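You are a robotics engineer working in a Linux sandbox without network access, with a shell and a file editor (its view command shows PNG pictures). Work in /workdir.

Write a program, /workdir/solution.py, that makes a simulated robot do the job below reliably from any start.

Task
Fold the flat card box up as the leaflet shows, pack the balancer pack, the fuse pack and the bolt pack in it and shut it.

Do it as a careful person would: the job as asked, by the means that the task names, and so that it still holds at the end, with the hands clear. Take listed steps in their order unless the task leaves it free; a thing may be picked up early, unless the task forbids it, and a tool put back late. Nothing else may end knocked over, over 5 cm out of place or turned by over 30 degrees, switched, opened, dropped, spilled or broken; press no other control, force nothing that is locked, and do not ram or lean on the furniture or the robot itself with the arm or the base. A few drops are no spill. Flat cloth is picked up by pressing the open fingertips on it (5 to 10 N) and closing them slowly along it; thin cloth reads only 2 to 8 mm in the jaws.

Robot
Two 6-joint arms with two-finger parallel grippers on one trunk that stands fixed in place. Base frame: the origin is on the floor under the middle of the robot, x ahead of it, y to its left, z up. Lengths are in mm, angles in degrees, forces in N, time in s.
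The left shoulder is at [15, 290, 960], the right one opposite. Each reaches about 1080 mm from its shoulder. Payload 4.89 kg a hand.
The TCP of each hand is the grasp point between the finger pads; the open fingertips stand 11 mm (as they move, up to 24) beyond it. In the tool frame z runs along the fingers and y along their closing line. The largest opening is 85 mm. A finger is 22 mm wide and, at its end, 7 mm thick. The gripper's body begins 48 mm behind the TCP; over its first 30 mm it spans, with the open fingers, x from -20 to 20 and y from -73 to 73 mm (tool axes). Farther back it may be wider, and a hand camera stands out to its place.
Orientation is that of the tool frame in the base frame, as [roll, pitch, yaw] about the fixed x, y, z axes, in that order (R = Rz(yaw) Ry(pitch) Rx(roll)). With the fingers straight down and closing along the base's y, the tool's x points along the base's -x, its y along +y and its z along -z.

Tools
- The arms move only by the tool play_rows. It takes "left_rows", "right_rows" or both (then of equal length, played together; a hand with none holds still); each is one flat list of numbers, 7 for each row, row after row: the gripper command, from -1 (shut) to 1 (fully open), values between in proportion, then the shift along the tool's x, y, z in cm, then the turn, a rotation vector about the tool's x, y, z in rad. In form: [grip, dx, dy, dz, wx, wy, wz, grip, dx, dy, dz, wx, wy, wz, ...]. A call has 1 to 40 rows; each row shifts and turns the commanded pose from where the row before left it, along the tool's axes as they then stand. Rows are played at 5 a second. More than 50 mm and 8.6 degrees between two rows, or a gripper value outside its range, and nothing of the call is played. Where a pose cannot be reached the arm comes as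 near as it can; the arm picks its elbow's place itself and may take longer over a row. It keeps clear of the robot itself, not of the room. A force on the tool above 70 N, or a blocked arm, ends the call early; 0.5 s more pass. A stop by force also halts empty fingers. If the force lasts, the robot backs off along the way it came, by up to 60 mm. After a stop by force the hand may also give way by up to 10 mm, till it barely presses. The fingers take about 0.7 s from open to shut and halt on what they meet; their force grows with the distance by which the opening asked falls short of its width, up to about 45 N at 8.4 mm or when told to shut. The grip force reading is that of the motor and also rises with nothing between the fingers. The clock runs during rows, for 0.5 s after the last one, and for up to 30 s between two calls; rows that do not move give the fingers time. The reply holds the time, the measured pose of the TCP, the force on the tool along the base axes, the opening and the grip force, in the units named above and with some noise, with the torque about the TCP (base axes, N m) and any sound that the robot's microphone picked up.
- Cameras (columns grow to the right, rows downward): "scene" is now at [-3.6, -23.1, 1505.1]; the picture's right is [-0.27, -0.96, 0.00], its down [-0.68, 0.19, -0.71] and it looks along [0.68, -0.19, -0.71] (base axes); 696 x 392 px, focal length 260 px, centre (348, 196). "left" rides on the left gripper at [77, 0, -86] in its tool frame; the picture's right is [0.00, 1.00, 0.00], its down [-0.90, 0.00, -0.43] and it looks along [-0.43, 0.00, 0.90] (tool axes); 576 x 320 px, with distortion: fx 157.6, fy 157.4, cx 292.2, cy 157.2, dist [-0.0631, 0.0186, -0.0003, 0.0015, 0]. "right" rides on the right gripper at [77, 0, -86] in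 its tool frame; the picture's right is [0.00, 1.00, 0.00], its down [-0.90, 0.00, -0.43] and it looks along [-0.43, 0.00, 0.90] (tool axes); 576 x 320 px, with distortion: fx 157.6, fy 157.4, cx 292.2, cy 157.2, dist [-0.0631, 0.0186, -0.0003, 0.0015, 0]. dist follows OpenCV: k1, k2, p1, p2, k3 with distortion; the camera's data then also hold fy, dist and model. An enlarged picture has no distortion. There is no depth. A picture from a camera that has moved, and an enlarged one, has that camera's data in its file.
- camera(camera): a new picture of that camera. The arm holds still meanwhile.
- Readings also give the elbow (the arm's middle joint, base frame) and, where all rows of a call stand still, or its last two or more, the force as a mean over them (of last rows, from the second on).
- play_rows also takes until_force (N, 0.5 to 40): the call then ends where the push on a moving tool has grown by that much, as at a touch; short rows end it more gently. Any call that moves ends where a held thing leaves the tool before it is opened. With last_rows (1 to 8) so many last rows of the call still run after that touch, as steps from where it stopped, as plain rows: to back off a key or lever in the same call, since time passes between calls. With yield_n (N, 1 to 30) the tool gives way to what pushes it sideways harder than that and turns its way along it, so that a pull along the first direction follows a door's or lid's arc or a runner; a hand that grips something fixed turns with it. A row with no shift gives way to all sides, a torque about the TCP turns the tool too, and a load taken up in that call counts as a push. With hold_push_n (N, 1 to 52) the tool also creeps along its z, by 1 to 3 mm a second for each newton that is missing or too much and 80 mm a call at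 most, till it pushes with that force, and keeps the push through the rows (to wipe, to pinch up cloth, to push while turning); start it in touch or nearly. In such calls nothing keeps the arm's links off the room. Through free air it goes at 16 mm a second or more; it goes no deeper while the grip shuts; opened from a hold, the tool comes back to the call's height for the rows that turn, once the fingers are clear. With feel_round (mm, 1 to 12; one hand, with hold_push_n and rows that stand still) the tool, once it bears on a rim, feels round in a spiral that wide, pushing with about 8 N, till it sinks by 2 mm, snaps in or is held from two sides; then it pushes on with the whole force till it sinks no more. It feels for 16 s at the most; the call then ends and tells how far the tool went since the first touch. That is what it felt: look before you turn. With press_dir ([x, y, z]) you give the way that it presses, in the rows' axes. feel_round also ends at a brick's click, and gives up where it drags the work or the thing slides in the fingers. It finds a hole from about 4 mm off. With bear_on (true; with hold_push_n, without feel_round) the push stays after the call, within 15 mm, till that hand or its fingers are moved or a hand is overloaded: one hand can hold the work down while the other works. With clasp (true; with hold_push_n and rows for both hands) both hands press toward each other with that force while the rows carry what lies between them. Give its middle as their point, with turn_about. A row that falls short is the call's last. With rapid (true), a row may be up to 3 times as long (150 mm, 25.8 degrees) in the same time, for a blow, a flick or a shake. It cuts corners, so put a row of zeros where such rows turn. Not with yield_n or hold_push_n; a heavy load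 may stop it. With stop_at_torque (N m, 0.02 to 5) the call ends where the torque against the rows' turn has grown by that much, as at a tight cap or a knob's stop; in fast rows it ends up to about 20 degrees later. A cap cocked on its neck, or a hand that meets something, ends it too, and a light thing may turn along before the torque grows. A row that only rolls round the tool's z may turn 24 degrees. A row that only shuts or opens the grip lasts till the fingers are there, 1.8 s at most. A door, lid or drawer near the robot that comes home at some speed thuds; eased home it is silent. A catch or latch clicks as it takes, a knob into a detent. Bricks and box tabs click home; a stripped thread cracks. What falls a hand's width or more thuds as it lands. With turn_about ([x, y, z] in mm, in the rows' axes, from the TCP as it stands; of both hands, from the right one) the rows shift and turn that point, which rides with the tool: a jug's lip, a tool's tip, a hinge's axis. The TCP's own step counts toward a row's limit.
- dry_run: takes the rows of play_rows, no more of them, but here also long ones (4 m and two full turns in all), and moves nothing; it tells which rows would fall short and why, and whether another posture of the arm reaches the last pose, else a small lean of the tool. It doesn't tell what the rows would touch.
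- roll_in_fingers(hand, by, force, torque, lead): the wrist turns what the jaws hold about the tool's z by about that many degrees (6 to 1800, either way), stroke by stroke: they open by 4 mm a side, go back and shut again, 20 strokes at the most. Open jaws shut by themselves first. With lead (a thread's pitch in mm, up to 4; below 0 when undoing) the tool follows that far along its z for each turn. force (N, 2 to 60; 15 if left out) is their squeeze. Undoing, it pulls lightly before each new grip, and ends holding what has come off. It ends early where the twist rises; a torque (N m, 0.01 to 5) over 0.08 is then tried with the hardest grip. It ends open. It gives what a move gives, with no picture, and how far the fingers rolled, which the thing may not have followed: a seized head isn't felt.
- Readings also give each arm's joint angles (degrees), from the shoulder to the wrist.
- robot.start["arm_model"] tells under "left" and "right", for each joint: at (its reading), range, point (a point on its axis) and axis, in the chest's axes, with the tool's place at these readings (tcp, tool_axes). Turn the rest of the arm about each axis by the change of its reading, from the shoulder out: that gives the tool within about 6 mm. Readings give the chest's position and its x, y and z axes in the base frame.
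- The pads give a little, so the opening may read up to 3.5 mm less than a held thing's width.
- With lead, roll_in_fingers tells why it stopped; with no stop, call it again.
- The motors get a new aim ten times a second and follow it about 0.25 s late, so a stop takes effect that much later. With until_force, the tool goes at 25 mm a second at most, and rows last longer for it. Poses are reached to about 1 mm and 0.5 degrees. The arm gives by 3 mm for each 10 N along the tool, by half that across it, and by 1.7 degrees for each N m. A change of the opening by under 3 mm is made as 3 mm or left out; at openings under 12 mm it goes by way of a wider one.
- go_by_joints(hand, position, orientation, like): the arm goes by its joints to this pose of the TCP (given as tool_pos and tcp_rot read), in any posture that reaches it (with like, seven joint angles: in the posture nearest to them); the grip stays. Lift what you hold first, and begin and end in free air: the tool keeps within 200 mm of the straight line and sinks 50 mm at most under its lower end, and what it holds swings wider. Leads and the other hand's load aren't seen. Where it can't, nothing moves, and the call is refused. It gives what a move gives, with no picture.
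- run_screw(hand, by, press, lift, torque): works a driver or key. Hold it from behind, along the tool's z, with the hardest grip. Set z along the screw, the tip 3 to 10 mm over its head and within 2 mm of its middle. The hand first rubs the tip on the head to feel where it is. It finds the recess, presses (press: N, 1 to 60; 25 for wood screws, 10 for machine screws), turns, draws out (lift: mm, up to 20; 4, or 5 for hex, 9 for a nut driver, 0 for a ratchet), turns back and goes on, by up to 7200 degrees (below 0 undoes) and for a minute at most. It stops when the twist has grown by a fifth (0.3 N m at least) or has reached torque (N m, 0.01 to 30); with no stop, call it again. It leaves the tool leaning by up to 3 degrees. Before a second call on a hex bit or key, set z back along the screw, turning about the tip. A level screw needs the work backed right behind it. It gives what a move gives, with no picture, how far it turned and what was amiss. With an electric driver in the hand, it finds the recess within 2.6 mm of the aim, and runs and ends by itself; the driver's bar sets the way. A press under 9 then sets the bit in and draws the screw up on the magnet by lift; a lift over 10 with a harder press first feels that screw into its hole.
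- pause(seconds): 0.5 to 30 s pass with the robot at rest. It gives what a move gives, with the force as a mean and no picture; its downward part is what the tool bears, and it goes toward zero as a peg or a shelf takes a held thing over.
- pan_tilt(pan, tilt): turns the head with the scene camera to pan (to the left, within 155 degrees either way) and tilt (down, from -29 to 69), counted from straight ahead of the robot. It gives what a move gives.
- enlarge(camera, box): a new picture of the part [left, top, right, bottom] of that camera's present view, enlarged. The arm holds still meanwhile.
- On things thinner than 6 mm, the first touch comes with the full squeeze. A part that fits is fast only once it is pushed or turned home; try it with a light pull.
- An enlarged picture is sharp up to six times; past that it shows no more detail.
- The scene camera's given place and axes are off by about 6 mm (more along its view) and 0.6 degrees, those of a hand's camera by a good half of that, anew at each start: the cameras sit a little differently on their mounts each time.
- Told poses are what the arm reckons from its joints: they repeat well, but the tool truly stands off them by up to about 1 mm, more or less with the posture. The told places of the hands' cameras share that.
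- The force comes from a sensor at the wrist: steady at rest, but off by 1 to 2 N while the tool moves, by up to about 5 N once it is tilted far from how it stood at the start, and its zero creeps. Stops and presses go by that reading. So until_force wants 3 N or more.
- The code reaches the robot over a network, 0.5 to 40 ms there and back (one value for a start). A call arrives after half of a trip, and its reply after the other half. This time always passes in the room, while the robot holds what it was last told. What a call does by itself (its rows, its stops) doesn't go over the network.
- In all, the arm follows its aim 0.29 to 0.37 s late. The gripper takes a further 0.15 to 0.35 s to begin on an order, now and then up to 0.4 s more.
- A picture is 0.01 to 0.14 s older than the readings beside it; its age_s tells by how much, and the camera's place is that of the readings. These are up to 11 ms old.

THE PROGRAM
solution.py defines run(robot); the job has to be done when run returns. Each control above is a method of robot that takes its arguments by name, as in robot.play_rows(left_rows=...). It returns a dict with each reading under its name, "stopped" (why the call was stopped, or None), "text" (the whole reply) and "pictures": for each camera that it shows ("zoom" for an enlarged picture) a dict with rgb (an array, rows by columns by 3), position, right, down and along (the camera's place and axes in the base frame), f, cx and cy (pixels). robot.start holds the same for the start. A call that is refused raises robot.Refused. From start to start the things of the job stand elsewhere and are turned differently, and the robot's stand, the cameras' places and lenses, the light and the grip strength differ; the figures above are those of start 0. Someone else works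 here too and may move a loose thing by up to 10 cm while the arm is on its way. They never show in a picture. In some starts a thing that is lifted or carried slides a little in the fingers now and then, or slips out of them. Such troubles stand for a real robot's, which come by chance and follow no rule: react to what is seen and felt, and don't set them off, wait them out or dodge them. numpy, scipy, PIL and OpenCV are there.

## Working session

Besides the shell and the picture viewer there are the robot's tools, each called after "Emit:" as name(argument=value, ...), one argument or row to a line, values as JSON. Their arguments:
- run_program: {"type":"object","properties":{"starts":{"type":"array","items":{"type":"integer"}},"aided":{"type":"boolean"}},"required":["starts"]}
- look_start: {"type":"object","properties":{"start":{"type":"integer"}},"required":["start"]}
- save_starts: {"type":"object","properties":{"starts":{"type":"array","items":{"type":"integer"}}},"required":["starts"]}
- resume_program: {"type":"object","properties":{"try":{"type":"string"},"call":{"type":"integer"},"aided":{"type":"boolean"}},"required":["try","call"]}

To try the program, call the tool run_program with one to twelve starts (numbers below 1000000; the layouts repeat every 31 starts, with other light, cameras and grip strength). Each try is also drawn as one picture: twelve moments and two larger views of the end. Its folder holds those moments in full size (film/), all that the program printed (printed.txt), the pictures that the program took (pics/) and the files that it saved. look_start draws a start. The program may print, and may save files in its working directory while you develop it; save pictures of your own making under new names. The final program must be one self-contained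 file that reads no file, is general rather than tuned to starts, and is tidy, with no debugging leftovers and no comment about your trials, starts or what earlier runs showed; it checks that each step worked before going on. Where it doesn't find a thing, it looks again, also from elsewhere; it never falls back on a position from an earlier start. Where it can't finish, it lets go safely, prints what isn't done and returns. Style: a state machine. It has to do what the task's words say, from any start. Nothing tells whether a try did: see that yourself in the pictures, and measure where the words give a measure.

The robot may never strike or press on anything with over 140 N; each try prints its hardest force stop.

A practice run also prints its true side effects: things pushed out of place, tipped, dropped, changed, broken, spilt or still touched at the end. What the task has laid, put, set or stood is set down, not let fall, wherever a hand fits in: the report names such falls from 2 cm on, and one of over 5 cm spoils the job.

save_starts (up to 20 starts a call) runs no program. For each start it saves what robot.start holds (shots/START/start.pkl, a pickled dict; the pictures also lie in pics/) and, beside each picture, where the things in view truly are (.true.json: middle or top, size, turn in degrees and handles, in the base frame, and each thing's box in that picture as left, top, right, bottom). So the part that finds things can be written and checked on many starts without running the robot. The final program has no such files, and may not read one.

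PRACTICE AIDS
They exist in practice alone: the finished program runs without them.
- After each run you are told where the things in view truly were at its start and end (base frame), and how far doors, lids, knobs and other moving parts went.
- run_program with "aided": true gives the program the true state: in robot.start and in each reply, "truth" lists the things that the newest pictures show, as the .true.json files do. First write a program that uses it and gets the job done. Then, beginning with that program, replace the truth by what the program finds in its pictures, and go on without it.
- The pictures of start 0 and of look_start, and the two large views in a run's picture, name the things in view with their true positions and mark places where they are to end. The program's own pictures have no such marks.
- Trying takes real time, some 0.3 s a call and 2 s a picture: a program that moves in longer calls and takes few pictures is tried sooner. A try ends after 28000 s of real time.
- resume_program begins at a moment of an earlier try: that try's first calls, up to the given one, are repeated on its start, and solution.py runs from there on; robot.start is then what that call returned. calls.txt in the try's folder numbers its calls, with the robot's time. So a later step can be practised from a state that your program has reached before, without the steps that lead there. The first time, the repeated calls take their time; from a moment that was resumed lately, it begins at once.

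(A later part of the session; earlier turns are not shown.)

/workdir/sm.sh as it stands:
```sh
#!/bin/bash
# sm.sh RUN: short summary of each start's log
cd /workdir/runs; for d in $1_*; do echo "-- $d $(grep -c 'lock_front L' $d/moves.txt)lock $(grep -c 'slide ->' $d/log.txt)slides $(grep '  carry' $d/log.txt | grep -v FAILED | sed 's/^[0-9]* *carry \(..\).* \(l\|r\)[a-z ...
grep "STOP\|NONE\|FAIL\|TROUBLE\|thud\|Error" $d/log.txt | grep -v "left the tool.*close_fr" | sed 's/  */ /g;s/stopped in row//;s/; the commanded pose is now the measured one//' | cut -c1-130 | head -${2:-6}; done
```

Emit:
run_program(
  starts=[45,31,32,33,35,36,38,41,40,39],
  aided=true,
)

```text
start 45: the program ran to its end; ended at 750 s after 342 calls; force stops 0; side effects: none; picture: runs/060_start45/film.png
truly, at the start (base frame, mm): flat card box middle [725.0, -300.0, 741.0], turned -167.0 degrees; balancer pack middle [632.0, -31.0, 749.0], turned -58.0 degrees; flat card box inside top [726.0, -302.0, 743.0], turned -167.0 degrees; fuse pack middle [988.0, -154.0, 748.0], turned 34.0 degrees; bolt pack middle [744.0, -49.0, 748.0], turned -8.0 degrees; flat card box right back ear middle [631.0, -424.0, 741.0], turned to 0.0 degrees (shut 90.0, open 0.0); flat card box right lid wing middle [664.0, -520.0, 741.0], turned to 0.0 degrees (shut 90.0, open 0.0); flat card box back wall middle [748.0, -399.0, 741.0], turned to -0.0 degrees (shut 90.0, open 0.0); flat card box right side middle [609.0, -326.0, 741.0], turned to 0.0 degrees (shut 90.0, open 0.0); flat card box lid middle [769.0, -493.0, 741.0], turned to -0.0 degrees (shut 90.0, open 0.0); flat card box lid flap middle [789.0, -583.0, 741.0], turned to 0.0 degrees (shut 90.0, open 0.0); folded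 red t-shirt middle [790.0, 153.0, 771.0], turned -89.0 degrees; flat card box right front ear middle [587.0, -229.0, 741.0], turned to -0.0 degrees (shut 90.0, open 0.0); flat card box left back ear middle [863.0, -371.0, 741.0], turned to 0.0 degrees (shut 90.0, open 0.0); flat card box left lid wing middle [875.0, -473.0, 741.0], turned to 0.0 degrees (shut 90.0, open 0.0); folded red t-shirt middle [794.0, 146.0, 750.0], turned -91.0 degrees
truly, at the end (base frame, mm): flat card box middle [664.0, -262.0, 741.0], turned 179.0 degrees; balancer pack middle [664.0, -263.0, 752.0], turned 89.0 degrees; flat card box inside top [664.0, -264.0, 743.0], turned 179.0 degrees; fuse pack middle [612.0, -262.0, 751.0], turned -91.0 degrees; bolt pack middle [718.0, -266.0, 751.0], turned -91.0 degrees; flat card box right back ear middle [601.0, -331.0, 769.0], turned to 92.8 degrees (shut 90.0, open 0.0); flat card box right lid wing middle [577.0, -265.0, 775.0], turned to 90.5 degrees (shut 90.0, open 0.0); flat card box right side middle [573.0, -261.0, 769.0], turned to 89.5 degrees (shut 90.0, open 0.0); flat card box back wall middle [663.0, -337.0, 769.0], turned to 88.1 degrees (shut 90.0, open 0.0); folded red t-shirt middle [790.0, 153.0, 771.0], turned -89.0 degrees; folded red t-shirt middle [794.0, 146.0, 750.0], turned -91.0 degrees; flat card box lid middle [664.0, -269.0, 796.0], turned to 92.4 degrees (shut 90.0, open 0.0)
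truly, parts that move: flat card box right back ear turns from 90 (shut) to 0 (open) degrees: 0 at the start, -41.9 to 162.8 on the way, 92.8 at the end; flat card box right lid wing turns from 90 (shut) to 0 (open) degrees: 0 at the start, 0 to 154.8 on the way, 90.5 at the end; flat card box back wall turns from 90 (shut) to 0 (open) degrees: -0 at the start, -0.3 to 90.6 on the way, 88.1 at the end; flat card box right side turns from 90 (shut) to 0 (open) degrees: 0 at the start, 0 to 151.8 on the way, 89.5 at the end; flat card box lid turns from 90 (shut) to 0 (open) degrees: -0 at the start, -0.4 to 92.4 on the way, 92.4 at the end; flat card box lid flap turns from 90 (shut) to 0 (open) degrees: 0 at the start, 0 to 108.8 on the way, 87.5 at the end; flat card box right front ear turns from 90 (shut) to 0 (open) degrees: -0 at the start, -48.3 to 144.5 on the way, 89.6 at the end; flat card box left back ear turns from 90 (shut) to 0 (open) degrees: 0 at the start, -47.2 to 165.8 on the way, 92.9 at the end
The box is folded, packed and shut.

start 31: the program ran to its end; ended at 712 s after 319 calls; force stops 0; side effects: none; picture: runs/060_start31/film.png
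truly, at the start (base frame, mm): flat card box middle [752.0, -297.0, 741.0], turned 147.0 degrees; balancer pack middle [889.0, -6.0, 749.0], turned 141.0 degrees; flat card box inside top [751.0, -299.0, 743.0], turned 147.0 degrees; fuse pack middle [934.0, -94.0, 748.0], turned -33.0 degrees; bolt pack middle [717.0, -8.0, 748.0], turned 142.0 degrees; flat card box right back ear middle [597.0, -315.0, 741.0], turned to 0.0 degrees (shut 90.0, open 0.0); flat card box right lid wing middle [550.0, -406.0, 741.0], turned to 0.0 degrees (shut 90.0, open 0.0); flat card box right side middle [652.0, -231.0, 741.0], turned to 0.0 degrees (shut 90.0, open 0.0); flat card box lid middle [642.0, -463.0, 741.0], turned to -0.0 degrees (shut 90.0, open 0.0); flat card box back wall middle [695.0, -382.0, 741.0], turned to -0.0 degrees (shut 90.0, open 0.0); flat card box lid flap middle [591.0, -539.0, 741.0], turned to 0.0 degrees (shut 90.0, open 0.0); flat card box right front ear middle [707.0, -148.0, 741.0], turned to -0.0 degrees (shut 90.0, open 0.0); flat card box left lid wing middle [730.0, -525.0, 741.0], turned to 0.0 degrees (shut 90.0, open 0.0); folded red t-shirt middle [790.0, 253.0, 771.0], turned -89.0 degrees; flat card box left back ear middle [796.0, -446.0, 741.0], turned to 0.0 degrees (shut 90.0, open 0.0); flat card box front wall middle [808.0, -212.0, 741.0], turned to -0.0 degrees (shut 90.0, open 0.0)
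truly, at the end (base frame, mm): flat card box middle [666.0, -162.0, 741.0], turned 180.0 degrees; balancer pack middle [668.0, -161.0, 752.0], turned -91.0 degrees; flat card box inside top [666.0, -164.0, 743.0], turned 180.0 degrees; fuse pack middle [719.0, -163.0, 751.0], turned -90.0 degrees; bolt pack middle [619.0, -163.0, 751.0], turned -90.0 degrees; folded red t-shirt middle [790.0, 253.0, 771.0], turned -89.0 degrees; folded red t-shirt middle [794.0, 246.0, 750.0], turned -91.0 degrees; flat card box right back ear middle [603.0, -231.0, 769.0], turned to 92.8 degrees (shut 90.0, open 0.0)
truly, parts that move: flat card box right back ear turns from 90 (shut) to 0 (open) degrees: 0 at the start, -41.8 to 160.5 on the way, 92.8 at the end; flat card box right lid wing turns from 90 (shut) to 0 (open) degrees: 0 at the start, 0 to 155.8 on the way, 91.1 at the end; flat card box right side turns from 90 (shut) to 0 (open) degrees: 0 at the start, -1.3 to 152 on the way, 89.4 at the end; flat card box lid turns from 90 (shut) to 0 (open) degrees: -0 at the start, -0.4 to 92.4 on the way, 92.4 at the end; flat card box back wall turns from 90 (shut) to 0 (open) degrees: -0 at the start, -0.3 to 90.6 on the way, 88.1 at the end; flat card box lid flap turns from 90 (shut) to 0 (open) degrees: 0 at the start, 0 to 110 on the way, 87.5 at the end; flat card box right front ear turns from 90 (shut) to 0 (open) degrees: -0 at the start, -49.1 to 142.9 on the way, 89.6 at the end; flat card box left lid wing turns from 90 (shut) to 0 (open) degrees: 0 at the start, 0 to 156.2 on the way, 91.3 at the end
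The box is folded, packed and shut.

start 32: the program ran to its end; ended at 819 s after 322 calls; force stops 0; side effects: none; picture: runs/060_start32/film.png
truly, at the start (base frame, mm): flat card box middle [820.0, -302.0, 741.0], turned 153.0 degrees; balancer pack middle [1019.0, -111.0, 749.0], turned 92.0 degrees; flat card box inside top [819.0, -303.0, 743.0], turned 153.0 degrees; fuse pack middle [878.0, -76.0, 748.0], turned 11.0 degrees; bolt pack middle [815.0, -11.0, 748.0], turned -5.0 degrees; flat card box right lid wing middle [632.0, -433.0, 741.0], turned to 0.0 degrees (shut 90.0, open 0.0); flat card box lid middle [730.0, -479.0, 741.0], turned to -0.0 degrees (shut 90.0, open 0.0); flat card box right back ear middle [668.0, -337.0, 741.0], turned to 0.0 degrees (shut 90.0, open 0.0); flat card box lid flap middle [688.0, -561.0, 741.0], turned to 0.0 degrees (shut 90.0, open 0.0); flat card box back wall middle [774.0, -393.0, 741.0], turned to -0.0 degrees (shut 90.0, open 0.0); flat card box right side middle [713.0, -248.0, 741.0], turned to -0.0 degrees (shut 90.0, open 0.0); flat card box left lid wing middle [825.0, -531.0, 741.0], turned to 0.0 degrees (shut 90.0, open 0.0); flat card box left back ear middle [881.0, -445.0, 741.0], turned to 0.0 degrees (shut 90.0, open 0.0); folded red t-shirt middle [890.0, 203.0, 771.0], turned -89.0 degrees; flat card box right front ear middle [759.0, -159.0, 741.0], turned to -0.0 degrees (shut 90.0, open 0.0); flat card box left side middle [926.0, -356.0, 741.0], turned to -0.0 degrees (shut 90.0, open 0.0)
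truly, at the end (base frame, mm): flat card box middle [765.0, -177.0, 741.0], turned 179.0 degrees; balancer pack middle [1119.0, -120.0, 749.0], turned 81.0 degrees; flat card box inside top [765.0, -178.0, 743.0], turned 179.0 degrees; fuse pack middle [713.0, -176.0, 751.0], turned 89.0 degrees; bolt pack middle [817.0, -180.0, 751.0], turned -91.0 degrees; flat card box right lid wing middle [677.0, -337.0, 837.0], turned to 91.7 degrees (shut 90.0, open 0.0); flat card box lid flap middle [762.0, -401.0, 884.0], turned to 55.1 degrees (shut 90.0, open 0.0); flat card box lid middle [763.0, -348.0, 819.0], turned to -0.5 degrees (shut 90.0, open 0.0)
truly, parts that move: flat card box right lid wing turns from 90 (shut) to 0 (open) degrees: 0 at the start, 0 to 157.9 on the way, 91.7 at the end; flat card box lid turns from 90 (shut) to 0 (open) degrees: -0 at the start, -0.5 to 0.3 on the way, -0.5 at the end; flat card box right back ear turns from 90 (shut) to 0 (open) degrees: 0 at the start, -40.6 to 168.7 on the way, 98.5 at the end; flat card box lid flap turns from 90 (shut) to 0 (open) degrees: 0 at the start, 0 to 97.9 on the way, 55.1 at the end; flat card box back wall turns from 90 (shut) to 0 (open) degrees: -0 at the start, -0.4 to 90.6 on the way, 38.6 at the end; flat card box right side turns from 90 (shut) to 0 (open) degrees: -0 at the start, -0 to 150.5 on the way, 89 at the end; flat card box left lid wing turns from 90 (shut) to 0 (open) degrees: 0 at the start, 0 to 157.1 on the way, 91.9 at the end; flat card box left back ear turns from 90 (shut) to 0 (open) degrees: 0 at the start, -47.5 to 161.6 on the way, 94.3 at the end
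Could not pack the three packs: no hand gets at the balancer pack
Could not pack the three packs: no hand gets at the balancer pack
Could not pack the three packs: no hand gets at the balancer pack
Could not pack the three packs: no hand gets at the balancer pack
Not done: pack the three packs; shut the lid

start 33: the program ran to its end; ended at 715 s after 328 calls; force stops 0; side effects: none; picture: runs/060_start33/film.png
truly, at the start (base frame, mm): flat card box middle [715.0, -257.0, 741.0], turned -159.0 degrees; balancer pack middle [639.0, 29.0, 749.0], turned -158.0 degrees; flat card box inside top [716.0, -259.0, 743.0], turned -159.0 degrees; fuse pack middle [761.0, 38.0, 748.0], turned 116.0 degrees; bolt pack middle [914.0, -130.0, 748.0], turned -67.0 degrees; flat card box right back ear middle [639.0, -393.0, 741.0], turned to 0.0 degrees (shut 90.0, open 0.0); flat card box right side middle [604.0, -299.0, 741.0], turned to -0.0 degrees (shut 90.0, open 0.0); flat card box right lid wing middle [686.0, -484.0, 741.0], turned to 0.0 degrees (shut 90.0, open 0.0); flat card box right front ear middle [569.0, -206.0, 741.0], turned to -0.0 degrees (shut 90.0, open 0.0); flat card box back wall middle [751.0, -353.0, 741.0], turned to -0.0 degrees (shut 90.0, open 0.0); flat card box lid middle [785.0, -443.0, 741.0], turned to -0.0 degrees (shut 90.0, open 0.0); flat card box inner wall middle [658.0, -105.0, 741.0], turned to -0.0 degrees (shut 90.0, open 0.0); flat card box front wall middle [679.0, -162.0, 741.0], turned to -0.0 degrees (shut 90.0, open 0.0); flat card box wall top middle [668.0, -133.0, 741.0], turned to -0.0 degrees (shut 90.0, open 0.0); folded red t-shirt middle [790.0, 253.0, 771.0], turned -89.0 degrees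; flat card box lid flap middle [818.0, -529.0, 741.0], turned to 0.0 degrees (shut 90.0, open 0.0)
truly, at the end (base frame, mm): flat card box middle [668.0, -159.0, 741.0], turned 180.0 degrees; balancer pack middle [668.0, -161.0, 752.0], turned -90.0 degrees; flat card box inside top [668.0, -160.0, 743.0], turned 180.0 degrees; fuse pack middle [723.0, -160.0, 751.0], turned -90.0 degrees; bolt pack middle [614.0, -160.0, 751.0], turned -90.0 degrees; folded red t-shirt middle [790.0, 253.0, 771.0], turned -89.0 degrees; folded red t-shirt middle [794.0, 246.0, 750.0], turned -91.0 degrees; flat card box right back ear middle [605.0, -227.0, 769.0], turned to 93.8 degrees (shut 90.0, open 0.0)
truly, parts that move: flat card box right back ear turns from 90 (shut) to 0 (open) degrees: 0 at the start, -42.2 to 166.5 on the way, 93.8 at the end; flat card box right side turns from 90 (shut) to 0 (open) degrees: -0 at the start, -0 to 151.9 on the way, 89.4 at the end; flat card box right lid wing turns from 90 (shut) to 0 (open) degrees: 0 at the start, 0 to 154.9 on the way, 90.5 at the end; flat card box right front ear turns from 90 (shut) to 0 (open) degrees: -0 at the start, -48.6 to 143.6 on the way, 89.6 at the end; flat card box back wall turns from 90 (shut) to 0 (open) degrees: -0 at the start, -0.5 to 90.7 on the way, 88.2 at the end; flat card box lid turns from 90 (shut) to 0 (open) degrees: -0 at the start, -0.5 to 91.3 on the way, 91.3 at the end; flat card box inner wall turns from 90 (shut) to 0 (open) degrees: -0 at the start, -0 to 128 on the way, 97.1 at the end; flat card box front wall turns from 90 (shut) to 0 (open) degrees: -0 at the start, -0.1 to 90.5 on the way, 89.5 at the end
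The box is folded, packed and shut.

start 35: the program ran to its end; ended at 715 s after 323 calls; force stops 0; side effects: none; picture: runs/060_start35/film.png
truly, at the start (base frame, mm): flat card box middle [752.0, -304.0, 741.0], turned 176.0 degrees; balancer pack middle [960.0, -14.0, 749.0], turned 12.0 degrees; flat card box inside top [752.0, -305.0, 743.0], turned 176.0 degrees; fuse pack middle [696.0, -24.0, 748.0], turned -53.0 degrees; bolt pack middle [845.0, 25.0, 748.0], turned -100.0 degrees; flat card box right back ear middle [626.0, -394.0, 741.0], turned to 0.0 degrees (shut 90.0, open 0.0); flat card box back wall middle [744.0, -405.0, 741.0], turned to -0.0 degrees (shut 90.0, open 0.0); flat card box right side middle [633.0, -294.0, 741.0], turned to -0.0 degrees (shut 90.0, open 0.0); flat card box right lid wing middle [629.0, -496.0, 741.0], turned to 0.0 degrees (shut 90.0, open 0.0); flat card box lid middle [737.0, -501.0, 741.0], turned to -0.0 degrees (shut 90.0, open 0.0); flat card box left back ear middle [863.0, -412.0, 741.0], turned to 0.0 degrees (shut 90.0, open 0.0); flat card box right front ear middle [641.0, -195.0, 741.0], turned to -0.0 degrees (shut 90.0, open 0.0); flat card box front wall middle [760.0, -202.0, 741.0], turned to -0.0 degrees (shut 90.0, open 0.0); flat card box left side middle [871.0, -313.0, 741.0], turned to -0.0 degrees (shut 90.0, open 0.0); flat card box left lid wing middle [844.0, -513.0, 741.0], turned to 0.0 degrees (shut 90.0, open 0.0); flat card box lid flap middle [730.0, -593.0, 741.0], turned to 0.0 degrees (shut 90.0, open 0.0)
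truly, at the end (base frame, mm): flat card box middle [716.0, -160.0, 741.0], turned 179.0 degrees; balancer pack middle [718.0, -163.0, 752.0], turned -91.0 degrees; flat card box inside top [716.0, -162.0, 743.0], turned 179.0 degrees; fuse pack middle [667.0, -163.0, 751.0], turned 89.0 degrees; bolt pack middle [770.0, -163.0, 751.0], turned -91.0 degrees; folded red t-shirt middle [840.0, 253.0, 771.0], turned -89.0 degrees; folded red t-shirt middle [844.0, 246.0, 750.0], turned -91.0 degrees
truly, parts that move: flat card box right back ear turns from 90 (shut) to 0 (open) degrees: 0 at the start, -40.7 to 164.5 on the way, 93.3 at the end; flat card box back wall turns from 90 (shut) to 0 (open) degrees: -0 at the start, -0.5 to 90.6 on the way, 88.1 at the end; flat card box right side turns from 90 (shut) to 0 (open) degrees: -0 at the start, -0 to 150.9 on the way, 89.4 at the end; flat card box right lid wing turns from 90 (shut) to 0 (open) degrees: 0 at the start, 0 to 165.7 on the way, 96.4 at the end; flat card box lid turns from 90 (shut) to 0 (open) degrees: -0 at the start, -0.5 to 92.1 on the way, 92.1 at the end; flat card box left back ear turns from 90 (shut) to 0 (open) degrees: 0 at the start, -46.8 to 164.3 on the way, 93.1 at the end; flat card box right front ear turns from 90 (shut) to 0 (open) degrees: -0 at the start, -44.6 to 146 on the way, 89.6 at the end; flat card box front wall turns from 90 (shut) to 0 (open) degrees: -0 at the start, -1.1 to 90.8 on the way, 89.5 at the end
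The box is folded, packed and shut.

start 36: the program ran to its end; ended at 830 s after 372 calls; force stops 0; side effects: none; picture: runs/060_start36/film.png
truly, at the start (base frame, mm): flat card box middle [843.0, -273.0, 741.0], turned -175.0 degrees; balancer pack middle [902.0, -20.0, 749.0], turned -155.0 degrees; flat card box inside top [843.0, -275.0, 743.0], turned -175.0 degrees; fuse pack middle [754.0, 9.0, 748.0], turned 64.0 degrees; bolt pack middle [849.0, 62.0, 748.0], turned -157.0 degrees; flat card box right side middle [724.0, -285.0, 741.0], turned to -0.0 degrees (shut 90.0, open 0.0); flat card box right back ear middle [734.0, -384.0, 741.0], turned to 0.0 degrees (shut 90.0, open 0.0); flat card box right front ear middle [715.0, -185.0, 741.0], turned to -0.0 degrees (shut 90.0, open 0.0); flat card box right lid wing middle [755.0, -484.0, 741.0], turned to 0.0 degrees (shut 90.0, open 0.0); flat card box back wall middle [853.0, -375.0, 741.0], turned to -0.0 degrees (shut 90.0, open 0.0); flat card box front wall middle [833.0, -172.0, 741.0], turned to -0.0 degrees (shut 90.0, open 0.0); flat card box wall top middle [830.0, -141.0, 741.0], turned to -0.0 degrees (shut 90.0, open 0.0); flat card box lid middle [862.0, -471.0, 741.0], turned to -0.0 degrees (shut 90.0, open 0.0); folded red t-shirt middle [890.0, 253.0, 771.0], turned -89.0 degrees; flat card box inner wall middle [827.0, -111.0, 741.0], turned to -0.0 degrees (shut 90.0, open 0.0)
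truly, at the end (base frame, mm): flat card box middle [765.0, -162.0, 741.0], turned 180.0 degrees; balancer pack middle [766.0, -163.0, 752.0], turned 90.0 degrees; flat card box inside top [765.0, -163.0, 743.0], turned 180.0 degrees; fuse pack middle [712.0, -163.0, 751.0], turned -90.0 degrees; bolt pack middle [819.0, -163.0, 751.0], turned -91.0 degrees
truly, parts that move: flat card box right side turns from 90 (shut) to 0 (open) degrees: -0 at the start, -0 to 150.5 on the way, 89.5 at the end; flat card box right back ear turns from 90 (shut) to 0 (open) degrees: 0 at the start, -40 to 165.1 on the way, 93.6 at the end; flat card box right front ear turns from 90 (shut) to 0 (open) degrees: -0 at the start, -43.1 to 147 on the way, 89.6 at the end; flat card box right lid wing turns from 90 (shut) to 0 (open) degrees: 0 at the start, 0 to 160 on the way, 93.3 at the end; flat card box back wall turns from 90 (shut) to 0 (open) degrees: -0 at the start, -0.1 to 90.6 on the way, 88.2 at the end; flat card box front wall turns from 90 (shut) to 0 (open) degrees: -0 at the start, -0.5 to 90.5 on the way, 89.5 at the end; flat card box wall top turns from 90 (shut) to 0 (open) degrees: -0 at the start, -0.5 to 85.5 on the way, 84.1 at the end; flat card box lid turns from 90 (shut) to 0 (open) degrees: -0 at the start, -0.5 to 92.3 on the way, 92.3 at the end
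The box is folded, packed and shut.

start 38: the program ran to its end; ended at 724 s after 313 calls; force stops 0; side effects: none; picture: runs/060_start38/film.png
truly, at the start (base frame, mm): flat card box middle [764.0, -314.0, 741.0], turned 171.0 degrees; balancer pack middle [702.0, 15.0, 749.0], turned -179.0 degrees; flat card box inside top [764.0, -316.0, 743.0], turned 171.0 degrees; fuse pack middle [604.0, 33.0, 748.0], turned 105.0 degrees; bolt pack middle [799.0, -1.0, 748.0], turned 109.0 degrees; flat card box right back ear middle [631.0, -394.0, 741.0], turned to 0.0 degrees (shut 90.0, open 0.0); flat card box right side middle [646.0, -295.0, 741.0], turned to -0.0 degrees (shut 90.0, open 0.0); folded red t-shirt middle [790.0, 253.0, 771.0], turned -89.0 degrees; folded red t-shirt middle [794.0, 246.0, 750.0], turned -91.0 degrees; flat card box right lid wing middle [625.0, -496.0, 741.0], turned to 0.0 degrees (shut 90.0, open 0.0); flat card box right front ear middle [663.0, -197.0, 741.0], turned to -0.0 degrees (shut 90.0, open 0.0); flat card box back wall middle [748.0, -415.0, 741.0], turned to -0.0 degrees (shut 90.0, open 0.0); flat card box lid middle [732.0, -510.0, 741.0], turned to -0.0 degrees (shut 90.0, open 0.0); flat card box front wall middle [780.0, -214.0, 741.0], turned to -0.0 degrees (shut 90.0, open 0.0); flat card box wall top middle [785.0, -183.0, 741.0], turned to -0.0 degrees (shut 90.0, open 0.0); flat card box lid flap middle [717.0, -601.0, 741.0], turned to 0.0 degrees (shut 90.0, open 0.0)
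truly, at the end (base frame, mm): flat card box middle [667.0, -160.0, 741.0], turned 179.0 degrees; balancer pack middle [667.0, -162.0, 752.0], turned 89.0 degrees; flat card box inside top [667.0, -161.0, 743.0], turned 179.0 degrees; fuse pack middle [719.0, -162.0, 751.0], turned -90.0 degrees; bolt pack middle [617.0, -161.0, 751.0], turned -91.0 degrees; folded red t-shirt middle [790.0, 253.0, 771.0], turned -89.0 degrees; folded red t-shirt middle [794.0, 246.0, 750.0], turned -91.0 degrees; flat card box right back ear middle [604.0, -228.0, 769.0], turned to 93.0 degrees (shut 90.0, open 0.0)
truly, parts that move: flat card box right back ear turns from 90 (shut) to 0 (open) degrees: 0 at the start, -41.3 to 163.3 on the way, 93 at the end; flat card box right side turns from 90 (shut) to 0 (open) degrees: -0 at the start, -0 to 151.4 on the way, 89.6 at the end; flat card box right lid wing turns from 90 (shut) to 0 (open) degrees: 0 at the start, 0 to 154.5 on the way, 90.3 at the end; flat card box right front ear turns from 90 (shut) to 0 (open) degrees: -0 at the start, -46.9 to 144.4 on the way, 89.6 at the end; flat card box back wall turns from 90 (shut) to 0 (open) degrees: -0 at the start, -0.2 to 90.6 on the way, 88.2 at the end; flat card box lid turns from 90 (shut) to 0 (open) degrees: -0 at the start, -0.4 to 93 on the way, 93 at the end; flat card box front wall turns from 90 (shut) to 0 (open) degrees: -0 at the start, -0.1 to 90.7 on the way, 89.5 at the end; flat card box wall top turns from 90 (shut) to 0 (open) degrees: -0 at the start, -0.6 to 83.3 on the way, 83.3 at the end
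The box is folded, packed and shut.

start 41: the program ran to its end; ended at 731 s after 326 calls; force stops 0; side effects: none; picture: runs/060_start41/film.png
truly, at the start (base frame, mm): flat card box middle [820.0, -282.0, 741.0], turned -171.0 degrees; balancer pack middle [944.0, 20.0, 749.0], turned 87.0 degrees; flat card box inside top [821.0, -284.0, 743.0], turned -171.0 degrees; fuse pack middle [838.0, 4.0, 748.0], turned 135.0 degrees; bolt pack middle [962.0, -80.0, 748.0], turned 29.0 degrees; flat card box right back ear middle [719.0, -400.0, 741.0], turned to 0.0 degrees (shut 90.0, open 0.0); flat card box right lid wing middle [746.0, -499.0, 741.0], turned to 0.0 degrees (shut 90.0, open 0.0); flat card box right side middle [703.0, -302.0, 741.0], turned to 0.0 degrees (shut 90.0, open 0.0); flat card box inner wall middle [794.0, -121.0, 741.0], turned to -0.0 degrees (shut 90.0, open 0.0); flat card box back wall middle [837.0, -383.0, 741.0], turned to -0.0 degrees (shut 90.0, open 0.0); folded red t-shirt middle [890.0, 253.0, 771.0], turned -89.0 degrees; flat card box lid middle [852.0, -478.0, 741.0], turned to -0.0 degrees (shut 90.0, open 0.0); flat card box right front ear middle [687.0, -203.0, 741.0], turned to -0.0 degrees (shut 90.0, open 0.0); flat card box wall top middle [799.0, -151.0, 741.0], turned to -0.0 degrees (shut 90.0, open 0.0); folded red t-shirt middle [894.0, 246.0, 750.0], turned -91.0 degrees; flat card box lid flap middle [867.0, -569.0, 741.0], turned to 0.0 degrees (shut 90.0, open 0.0)
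truly, at the end (base frame, mm): flat card box middle [773.0, -162.0, 741.0], turned 180.0 degrees; balancer pack middle [772.0, -163.0, 752.0], turned 91.0 degrees; flat card box inside top [773.0, -164.0, 743.0], turned 180.0 degrees; fuse pack middle [720.0, -163.0, 751.0], turned -91.0 degrees; bolt pack middle [823.0, -165.0, 751.0], turned 89.0 degrees
truly, parts that move: flat card box right back ear turns from 90 (shut) to 0 (open) degrees: 0 at the start, -39.6 to 162.6 on the way, 92.7 at the end; flat card box right lid wing turns from 90 (shut) to 0 (open) degrees: 0 at the start, 0 to 168.5 on the way, 98.4 at the end; flat card box right side turns from 90 (shut) to 0 (open) degrees: 0 at the start, 0 to 150.5 on the way, 89.5 at the end; flat card box inner wall turns from 90 (shut) to 0 (open) degrees: -0 at the start, -0 to 126.3 on the way, 97.5 at the end; flat card box back wall turns from 90 (shut) to 0 (open) degrees: -0 at the start, -0.5 to 90.6 on the way, 88.1 at the end; flat card box lid turns from 90 (shut) to 0 (open) degrees: -0 at the start, -0.5 to 92.8 on the way, 92.8 at the end; flat card box right front ear turns from 90 (shut) to 0 (open) degrees: -0 at the start, -43 to 147 on the way, 89.6 at the end; flat card box wall top turns from 90 (shut) to 0 (open) degrees: -0 at the start, -0.6 to 83.1 on the way, 81.7 at the end
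The box is folded, packed and shut.

start 40: the program ran to its end; ended at 747 s after 333 calls; force stops 0; side effects: none; picture: runs/060_start40/film.png
truly, at the start (base frame, mm): flat card box middle [741.0, -273.0, 741.0], turned -177.0 degrees; balancer pack middle [1004.0, 16.0, 749.0], turned 147.0 degrees; flat card box inside top [741.0, -275.0, 743.0], turned -177.0 degrees; fuse pack middle [975.0, -87.0, 748.0], turned -7.0 degrees; bolt pack middle [786.0, 66.0, 748.0], turned -43.0 degrees; flat card box right back ear middle [628.0, -380.0, 741.0], turned to 0.0 degrees (shut 90.0, open 0.0); flat card box right side middle [622.0, -280.0, 741.0], turned to -0.0 degrees (shut 90.0, open 0.0); flat card box right lid wing middle [646.0, -481.0, 741.0], turned to 0.0 degrees (shut 90.0, open 0.0); flat card box back wall middle [747.0, -375.0, 741.0], turned to -0.0 degrees (shut 90.0, open 0.0); flat card box right front ear middle [616.0, -181.0, 741.0], turned to -0.0 degrees (shut 90.0, open 0.0); flat card box lid middle [753.0, -471.0, 741.0], turned to -0.0 degrees (shut 90.0, open 0.0); folded red t-shirt middle [840.0, 253.0, 771.0], turned -89.0 degrees; flat card box front wall middle [735.0, -172.0, 741.0], turned to -0.0 degrees (shut 90.0, open 0.0); folded red t-shirt middle [844.0, 246.0, 750.0], turned -91.0 degrees; flat card box wall top middle [733.0, -141.0, 741.0], turned to -0.0 degrees (shut 90.0, open 0.0); flat card box lid flap middle [759.0, -563.0, 741.0], turned to 0.0 degrees (shut 90.0, open 0.0)
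truly, at the end (base frame, mm): flat card box middle [718.0, -164.0, 741.0], turned 180.0 degrees; balancer pack middle [719.0, -167.0, 752.0], turned 89.0 degrees; flat card box inside top [718.0, -165.0, 743.0], turned 180.0 degrees; fuse pack middle [666.0, -166.0, 751.0], turned 90.0 degrees; bolt pack middle [770.0, -166.0, 751.0], turned -90.0 degrees; folded red t-shirt middle [840.0, 253.0, 771.0], turned -89.0 degrees; folded red t-shirt middle [844.0, 246.0, 750.0], turned -91.0 degrees
truly, parts that move: flat card box right back ear turns from 90 (shut) to 0 (open) degrees: 0 at the start, -39.6 to 161.9 on the way, 92.4 at the end; flat card box right side turns from 90 (shut) to 0 (open) degrees: -0 at the start, -0 to 150.7 on the way, 89.6 at the end; flat card box right lid wing turns from 90 (shut) to 0 (open) degrees: 0 at the start, 0 to 168.3 on the way, 98.2 at the end; flat card box back wall turns from 90 (shut) to 0 (open) degrees: -0 at the start, -0.1 to 90.6 on the way, 88.1 at the end; flat card box right front ear turns from 90 (shut) to 0 (open) degrees: -0 at the start, -44 to 146.8 on the way, 89.6 at the end; flat card box lid turns from 90 (shut) to 0 (open) degrees: -0 at the start, -0.6 to 93.1 on the way, 93.1 at the end; flat card box front wall turns from 90 (shut) to 0 (open) degrees: -0 at the start, -0.6 to 90.6 on the way, 89.5 at the end; flat card box wall top turns from 90 (shut) to 0 (open) degrees: -0 at the start, -0.5 to 88.4 on the way, 88.4 at the end
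The box is folded, packed and shut.

start 39: the program ran to its end; ended at 810 s after 368 calls; force stops 0; side effects: none; picture: runs/060_start39/film.png
truly, at the start (base frame, mm): flat card box middle [874.0, -387.0, 741.0], turned 156.0 degrees; balancer pack middle [903.0, -93.0, 749.0], turned 82.0 degrees; flat card box inside top [873.0, -388.0, 743.0], turned 156.0 degrees; fuse pack middle [802.0, -168.0, 748.0], turned -167.0 degrees; bolt pack middle [797.0, -70.0, 748.0], turned 141.0 degrees; flat card box right back ear middle [724.0, -429.0, 741.0], turned to 0.0 degrees (shut 90.0, open 0.0); flat card box right lid wing middle [693.0, -526.0, 741.0], turned to 0.0 degrees (shut 90.0, open 0.0); flat card box right side middle [765.0, -338.0, 741.0], turned to -0.0 degrees (shut 90.0, open 0.0); folded red t-shirt middle [940.0, 153.0, 771.0], turned -89.0 degrees; folded red t-shirt middle [944.0, 146.0, 750.0], turned -91.0 degrees; flat card box back wall middle [832.0, -480.0, 741.0], turned to -0.0 degrees (shut 90.0, open 0.0); flat card box right front ear middle [806.0, -247.0, 741.0], turned to -0.0 degrees (shut 90.0, open 0.0); flat card box lid middle [792.0, -568.0, 741.0], turned to -0.0 degrees (shut 90.0, open 0.0); flat card box lid flap middle [755.0, -651.0, 741.0], turned to 0.0 degrees (shut 90.0, open 0.0); flat card box front wall middle [915.0, -294.0, 741.0], turned to -0.0 degrees (shut 90.0, open 0.0); flat card box wall top middle [928.0, -266.0, 741.0], turned to -0.0 degrees (shut 90.0, open 0.0)
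truly, at the end (base frame, mm): flat card box middle [815.0, -107.0, 741.0], turned 179.0 degrees; balancer pack middle [816.0, -109.0, 752.0], turned -91.0 degrees; flat card box inside top [815.0, -108.0, 743.0], turned 179.0 degrees; fuse pack middle [762.0, -107.0, 751.0], turned 88.0 degrees; bolt pack middle [868.0, -109.0, 751.0], turned 88.0 degrees
truly, parts that move: flat card box right back ear turns from 90 (shut) to 0 (open) degrees: 0 at the start, -40.1 to 165.8 on the way, 93.5 at the end; flat card box right lid wing turns from 90 (shut) to 0 (open) degrees: 0 at the start, 0 to 160.2 on the way, 93.3 at the end; flat card box right side turns from 90 (shut) to 0 (open) degrees: -0 at the start, -0 to 150.4 on the way, 89.5 at the end; flat card box back wall turns from 90 (shut) to 0 (open) degrees: -0 at the start, -0.1 to 90.6 on the way, 88.2 at the end; flat card box right front ear turns from 90 (shut) to 0 (open) degrees: -0 at the start, -42.8 to 144.3 on the way, 89.6 at the end; flat card box lid turns from 90 (shut) to 0 (open) degrees: -0 at the start, -0.4 to 92.4 on the way, 92.4 at the end; flat card box lid flap turns from 90 (shut) to 0 (open) degrees: 0 at the start, 0 to 109 on the way, 87.5 at the end; flat card box front wall turns from 90 (shut) to 0 (open) degrees: -0 at the start, -1 to 90.5 on the way, 89.5 at the end
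The box is folded, packed and shut.
```

```bash
cd /workdir && ./sm.sh 060 | cut -c1-220; grep -n "balancer" runs/060_start32/log.txt | cut -c1-170
```

```text
-- 060_start31 3lock 4slides ba:l0,8,24 fu:r1,8,24 bo:l1,0,24 
-- 060_start32 3lock 4slides fu:r2,0,24 bo:l0,0,24 ba:r1,25,24 fu:l1,0,24 bo:r1,0,24 
278 spot right NONE, guess balancer [1019. -112.3 740. ] 92 err [-100. 7.7 0. ] 11 c0.89 r0.99 r0.43 c0.23
280 spot right NONE, guess balancer [1019. -112.3 740. ] 92 err [-100. 7.7 0. ] 11 r0.38 c0.15
316 TROUBLE no hand gets at the balancer pack @ 
319 TROUBLE no hand gets at the balancer pack @ 
321 TROUBLE no hand gets at the balancer pack @ 
322 TROUBLE no hand gets at the balancer pack @ 
-- 060_start33 3lock 4slides ba:l2,0,24 ba:l0,25,9 fu:l1,0,24 bo:r1,8,9 
248 spot left NONE, guess balancer [639.1 29.3 740. ] 22 err [-23.9 67.3 0. ] 1 c0.94 r1.00 r0.35 c0.02
250 spot left NONE, guess balancer [639.1 29.3 740. ] 22 err [-23.9 67.3 0. ] 1 r0.39 c0.36
-- 060_start35 3lock 3slides fu:l1,0,24 ba:r2,25,24 fu:l1,0,24 bo:r1,0,24 
26 spot left NONE, guess fuse [692.9 -24.1 740. ] 128 err [-98.1 5.9 0.5] 1 c0.94 r0.98 r0.30 c0.07
28 spot left NONE, guess fuse [692.9 -24.1 740. ] 128 err [-98.1 5.9 0.5] 1 r0.37 c0.05
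-- 060_start36 3lock 4slides ba:r2,8,24 fu:l1,0,24 ba:r2,0,9 fu:l1,0,24 fu:l0,0,24 fu:l1,0,24 bo:l1,15,24 
292 spot left NONE, guess fuse [778.8 24. 739.9] 124 err [-27.2 65. 0.4] -1 r0.36 c0.14
294 spot left NONE, guess fuse [778.8 24. 739.9] 124 err [-27.2 65. 0.4] -1 r0.37 c0.35
-- 060_start38 3lock 3slides ba:l2,0,24 fu:l1,0,24 bo:l1,0,24 
-- 060_start39 3lock 5slides ba:r1,0,24 fu:r1,8,24 bo:r1,25,24 ba:l2,8,9 fu:l1,0,24 bo:r1,15,24 
-- 060_start40 1lock 3slides ba:l0,34,24 fu:r0,25,24 fu:l1,0,24 bo:r1,0,24 
270 STOP  12 (right hand): the held thing left the tool park/carry/set_down
-- 060_start41 3lock 3slides ba:r0,-45,24 fu:l1,0,24 bo:r2,15,24 bo:r1,0,24 
-- 060_start45 3lock 4slides ba:r0,0,24 fu:r2,15,24 fu:r2,15,24 fu:l1,0,24 bo:r1,0,24 
263 spot right NONE, guess fuse [ 989.2 -154.2 740. ] 34 err [ 38.2 -65.2 0.5] 11 r0.49 c0.11
265 spot right NONE, guess fuse [ 989.2 -154.2 740. ] 34 err [ 38.2 -65.2 0.5] 11 r0.39 c0.49
2:5   table balancer [1013.  -107.1  740. ] 92  err [-6.   3.9  0. ] 0 c0.77 r0.99
7:20   table balancer [1019.  -112.1  740. ] 92  err [ 0.  -1.1  0. ] 0 c0.78 r1.00
26:84   table balancer [1019.  -112.2  740. ] 92  err [ 0.  -1.2  0. ] 0 c0.81 r0.99
57:214   table balancer [1019.  -112.3  740. ] 92  err [ 0.  -1.3  0. ] 0 c0.80 r0.99
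73:275   carry balancer [1019.  -112.3  740. ] 92  err [ 0.  -1.3  0. ] 0 right (1, 25, 24) -> [705.1 128.3 740.4] 92
74:278   spot right NONE, guess balancer [1019.  -112.3  740. ] 92  err [-100.     7.7    0. ] 11 c0.89 r0.99 r0.43 c0.23
75:280   spot right NONE, guess balancer [1019.  -112.3  740. ] 92  err [-100.     7.7    0. ] 11 r0.38 c0.15
76:284   table balancer [1119. -122.  740.] 80  err [ 0. -2.  0.] -1 c0.82 r0.99
86:316   TROUBLE no hand gets at the balancer pack @ 
89:319   TROUBLE no hand gets at the balancer pack @ 
92:321   TROUBLE no hand gets at the balancer pack @ 
95:322   TROUBLE no hand gets at the balancer pack @ 
```

View /workdir/runs/060_start32/film.png

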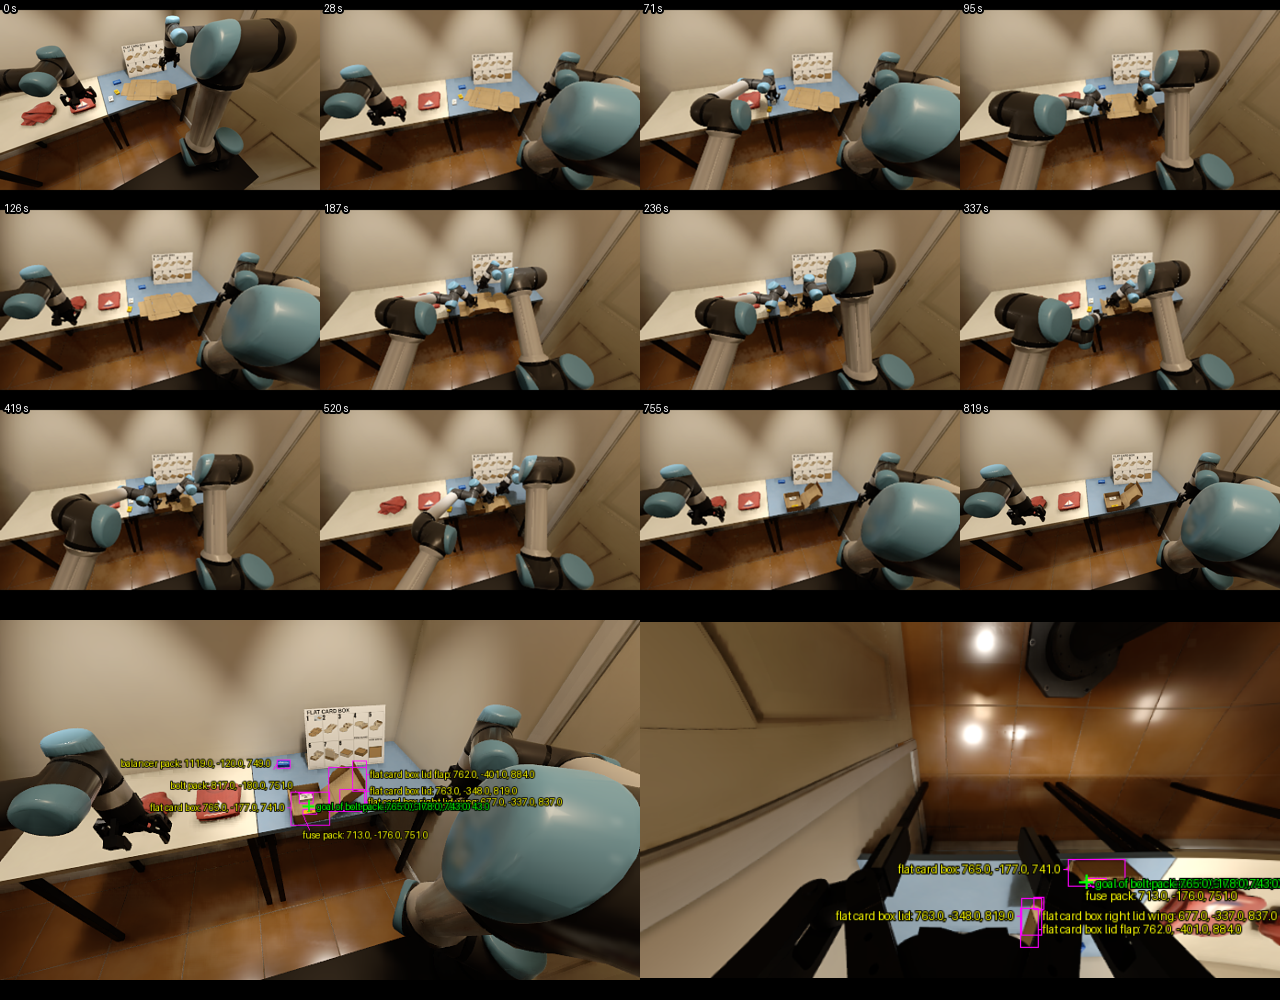

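```bash
cd /workdir && awk '$1>=262 && $1<=290' runs/060_start40/log.txt | cut -c1-170; awk '$1>=264 && $1<=274' runs/060_start40/moves.txt | cut -c1-200; sed -n 1,3p runs/060_start40/calls.txt | cut -c1-300; grep -il "slip\|moved" runs/060_start40/*.txt; cat dev/vt.py | head -30; grep -h "set_down" runs/060_*/moves.txt | grep -v feel | awk '{for(i=1;i<=NF;i++) if($i ~ /^[LR]\*/){for(j=i;j<=NF;j++) if($j ~ /^w/){printf "%s ", $j; break}}}' | fold -w 200 | head -8
```

```text
263   look [ 717.5 -168.8] 180.1 err [ 0.5 -0.8] 0.1 s0.98
263   carry fuse [973.9 -85.  740. ] 172  err [-1.1  2.   0.5] -1 right (0, 25, 24) -> [715.   42.3 740.1] 142
266   spot right fuse [974.8 -86.1 740. ] 174  err [-0.2  0.9  0.5] 1 r1.00
270    STOP stopped in row 12 (right hand): the held thing left the tool; the commanded pose is now the measured one park/carry/set_down
272   spot right fuse [844.2 -22.5 740.1] 162  err [-6.8  2.5  0.6] -0 r0.56 c0.68
275   look [ 717.5 -168.9] 180.1 err [ 0.5 -0.9] 0.1 s0.98
275   carry fuse [844.2 -22.5 740.1] 162  err [-6.8  2.5  0.6] -0 left (1, 0, 24) -> [ 665.5 -170.   743.1] 270
278   spot left fuse [850.2 -26.6 740.1] 162  err [-0.8 -1.6  0.6] 0 r1.00
288   spot left fuse [ 665.5 -171.   743.1] 92  err [ 0.5 -1.   0.6] 1 r0.99
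264 park/carry/go L [478 300 998] w52.0 F[1 0 0] R* [964 -84 845] w58.3 F[ 0 -1  0]  
265 carry/go/travel L [478 300 998] w52.0 F[0 0 0] R* [964 -84 805] w58.3 F[ 0 -1  0]  
267 park/carry/pick_up L [478 300 998] w52.0 F[1 0 0] R* [965 -85 790] w58.3 F[0 0 0]  
268 carry/pick_up/feel L [478 300 998] w52.0 F[1 0 0] R* [965 -85 770] w58.3 F[0 1 1]  
269 park/carry/pick_up L [478 300 998] w52.0 F[0 0 0] R* [965 -85 770] w33.7 F[0 0 1]  
270 park/carry/set_down L [478 300 998] w52.0 F[0 1 0] R* [796   2 801] w30.1 F[0 0 0]  stopped in row 12 (right hand): the held thing left the tool; the commanded pose is now the measured one
271 pack/park/carry L [478 300 998] w52.0 F[0 0 0] R* [796   2 842] w30.1 F[0 0 0]  
273 pack/stand_clear/go L [478 300 998] w52.0 F[0 0 0] R* [ 400 -539  999] w30.1 F[0 1 0]  
274 stand_clear/go/travel L [478 300 998] w52.0 F[0 0 0] R* [ 400 -539  999] w30.1 F[0 1 0]  
1 2.8 s play_rows
2 4.0 s pan_tilt
3 4.0 s camera
import pickle,time,sys,glob,json
sys.path.append("/workdir")
from PIL import Image
def load(f): exec(compile(open(f'/workdir/src/{f}.py').read(),f'/workdir/src/{f}.py','exec'),globals())
for f in ('1_base','2_model','3_vision'): load(f)
np.set_printoptions(precision=2,suppress=True,linewidth=200)
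class Cam:
    def __init__(s,name): s.name=name; s.error=np.zeros(6); s.spread=vec(3,3,4,.4,.4,.4)*(2 if name=='scene' else 1); s.table_warmth=-.18
def draw(view,box,k=2):
    im=cv2.resize(np.asarray(view.picture['rgb']),None,fx=k,fy=k,interpolation=cv2.INTER_CUBIC).copy(); e=Edges(view,box,5); m,s=e.misses(1.5)
    for p,mm,ss in zip(view.project(e.points),m,s): cv2.circle(im,tuple(int(v*16) for v in (p+.5)*k-.5),20,(0,255,0) if abs(mm)<1.2 and ss>.2 else (255,0,0),-1,cv2.LINE_AA,4)
    return im
def camof(p,hands):
    for n,(q,R,w) in hands.items():
        if np.linalg.norm(p['position']-q)<200: return n
    return 'scene'
def tile(ims,cols,path='/workdir/v/m.png'):
    H=max(i.shape[0] for i in ims); W=max(i.shape[1] for i in ims); o=np.zeros((H*((len(ims)+cols-1)//cols),W*cols,3),np.uint8)
    for k,i in enumerate(ims): o[k//cols*H:k//cols*H+i.shape[0],k%cols*W:k%cols*W+i.shape[1]]=i
    Image.fromarray(o).save(path)
w45.5 w45.5 w52.8 w55.7 w55.7 w62.1 w59.2 w59.2 w65.5 w34.0 w34.0 w40.5 w35.6 w35.6 w42.4 w55.6 w55.6 w55.6 w62.1 w59.7 w59.7 w65.9 w45.4 w45.4 w52.6 w55.1 w55.1 w55.1 w62.3 w59.8 w59.8 w65.5 w45.5 w4
5.5 w52.0 w55.5 w55.5 w55.5 w62.0 w59.5 w59.5 w66.0 w46.0 w46.0 w52.1 w55.9 w55.9 w62.3 w45.6 w45.6 w52.1 w33.8 w33.8 w40.3 w55.5 w55.5 w55.5 w61.9 w60.0 w60.0 w66.5 w45.6 w45.6 w52.1 w55.6 w55.6 w55.
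6 w62.1 w59.9 w59.9 w59.9 w66.4 w71.4 w71.4 w78.8 w55.8 w55.8 w62.0 w59.7 w59.7 w65.9 w45.2 w45.2 w51.5 w55.8 w55.8 w62.0 w59.7 w59.7 w65.9 w45.5 w45.5 w52.0 w30.1 w55.6 w55.6 w55.6 w62.5 w59.9 w59.9 
w66.4 w45.5 w45.5 w51.9 w56.1 w56.1 w62.5 w36.1 w36.1 w42.5 w60.1 w60.1 w66.4 w45.3 w45.3 w51.6 w33.6 w33.6 w39.9 w55.5 w55.5 w62.1 w59.7 w59.7 w66.0 
```

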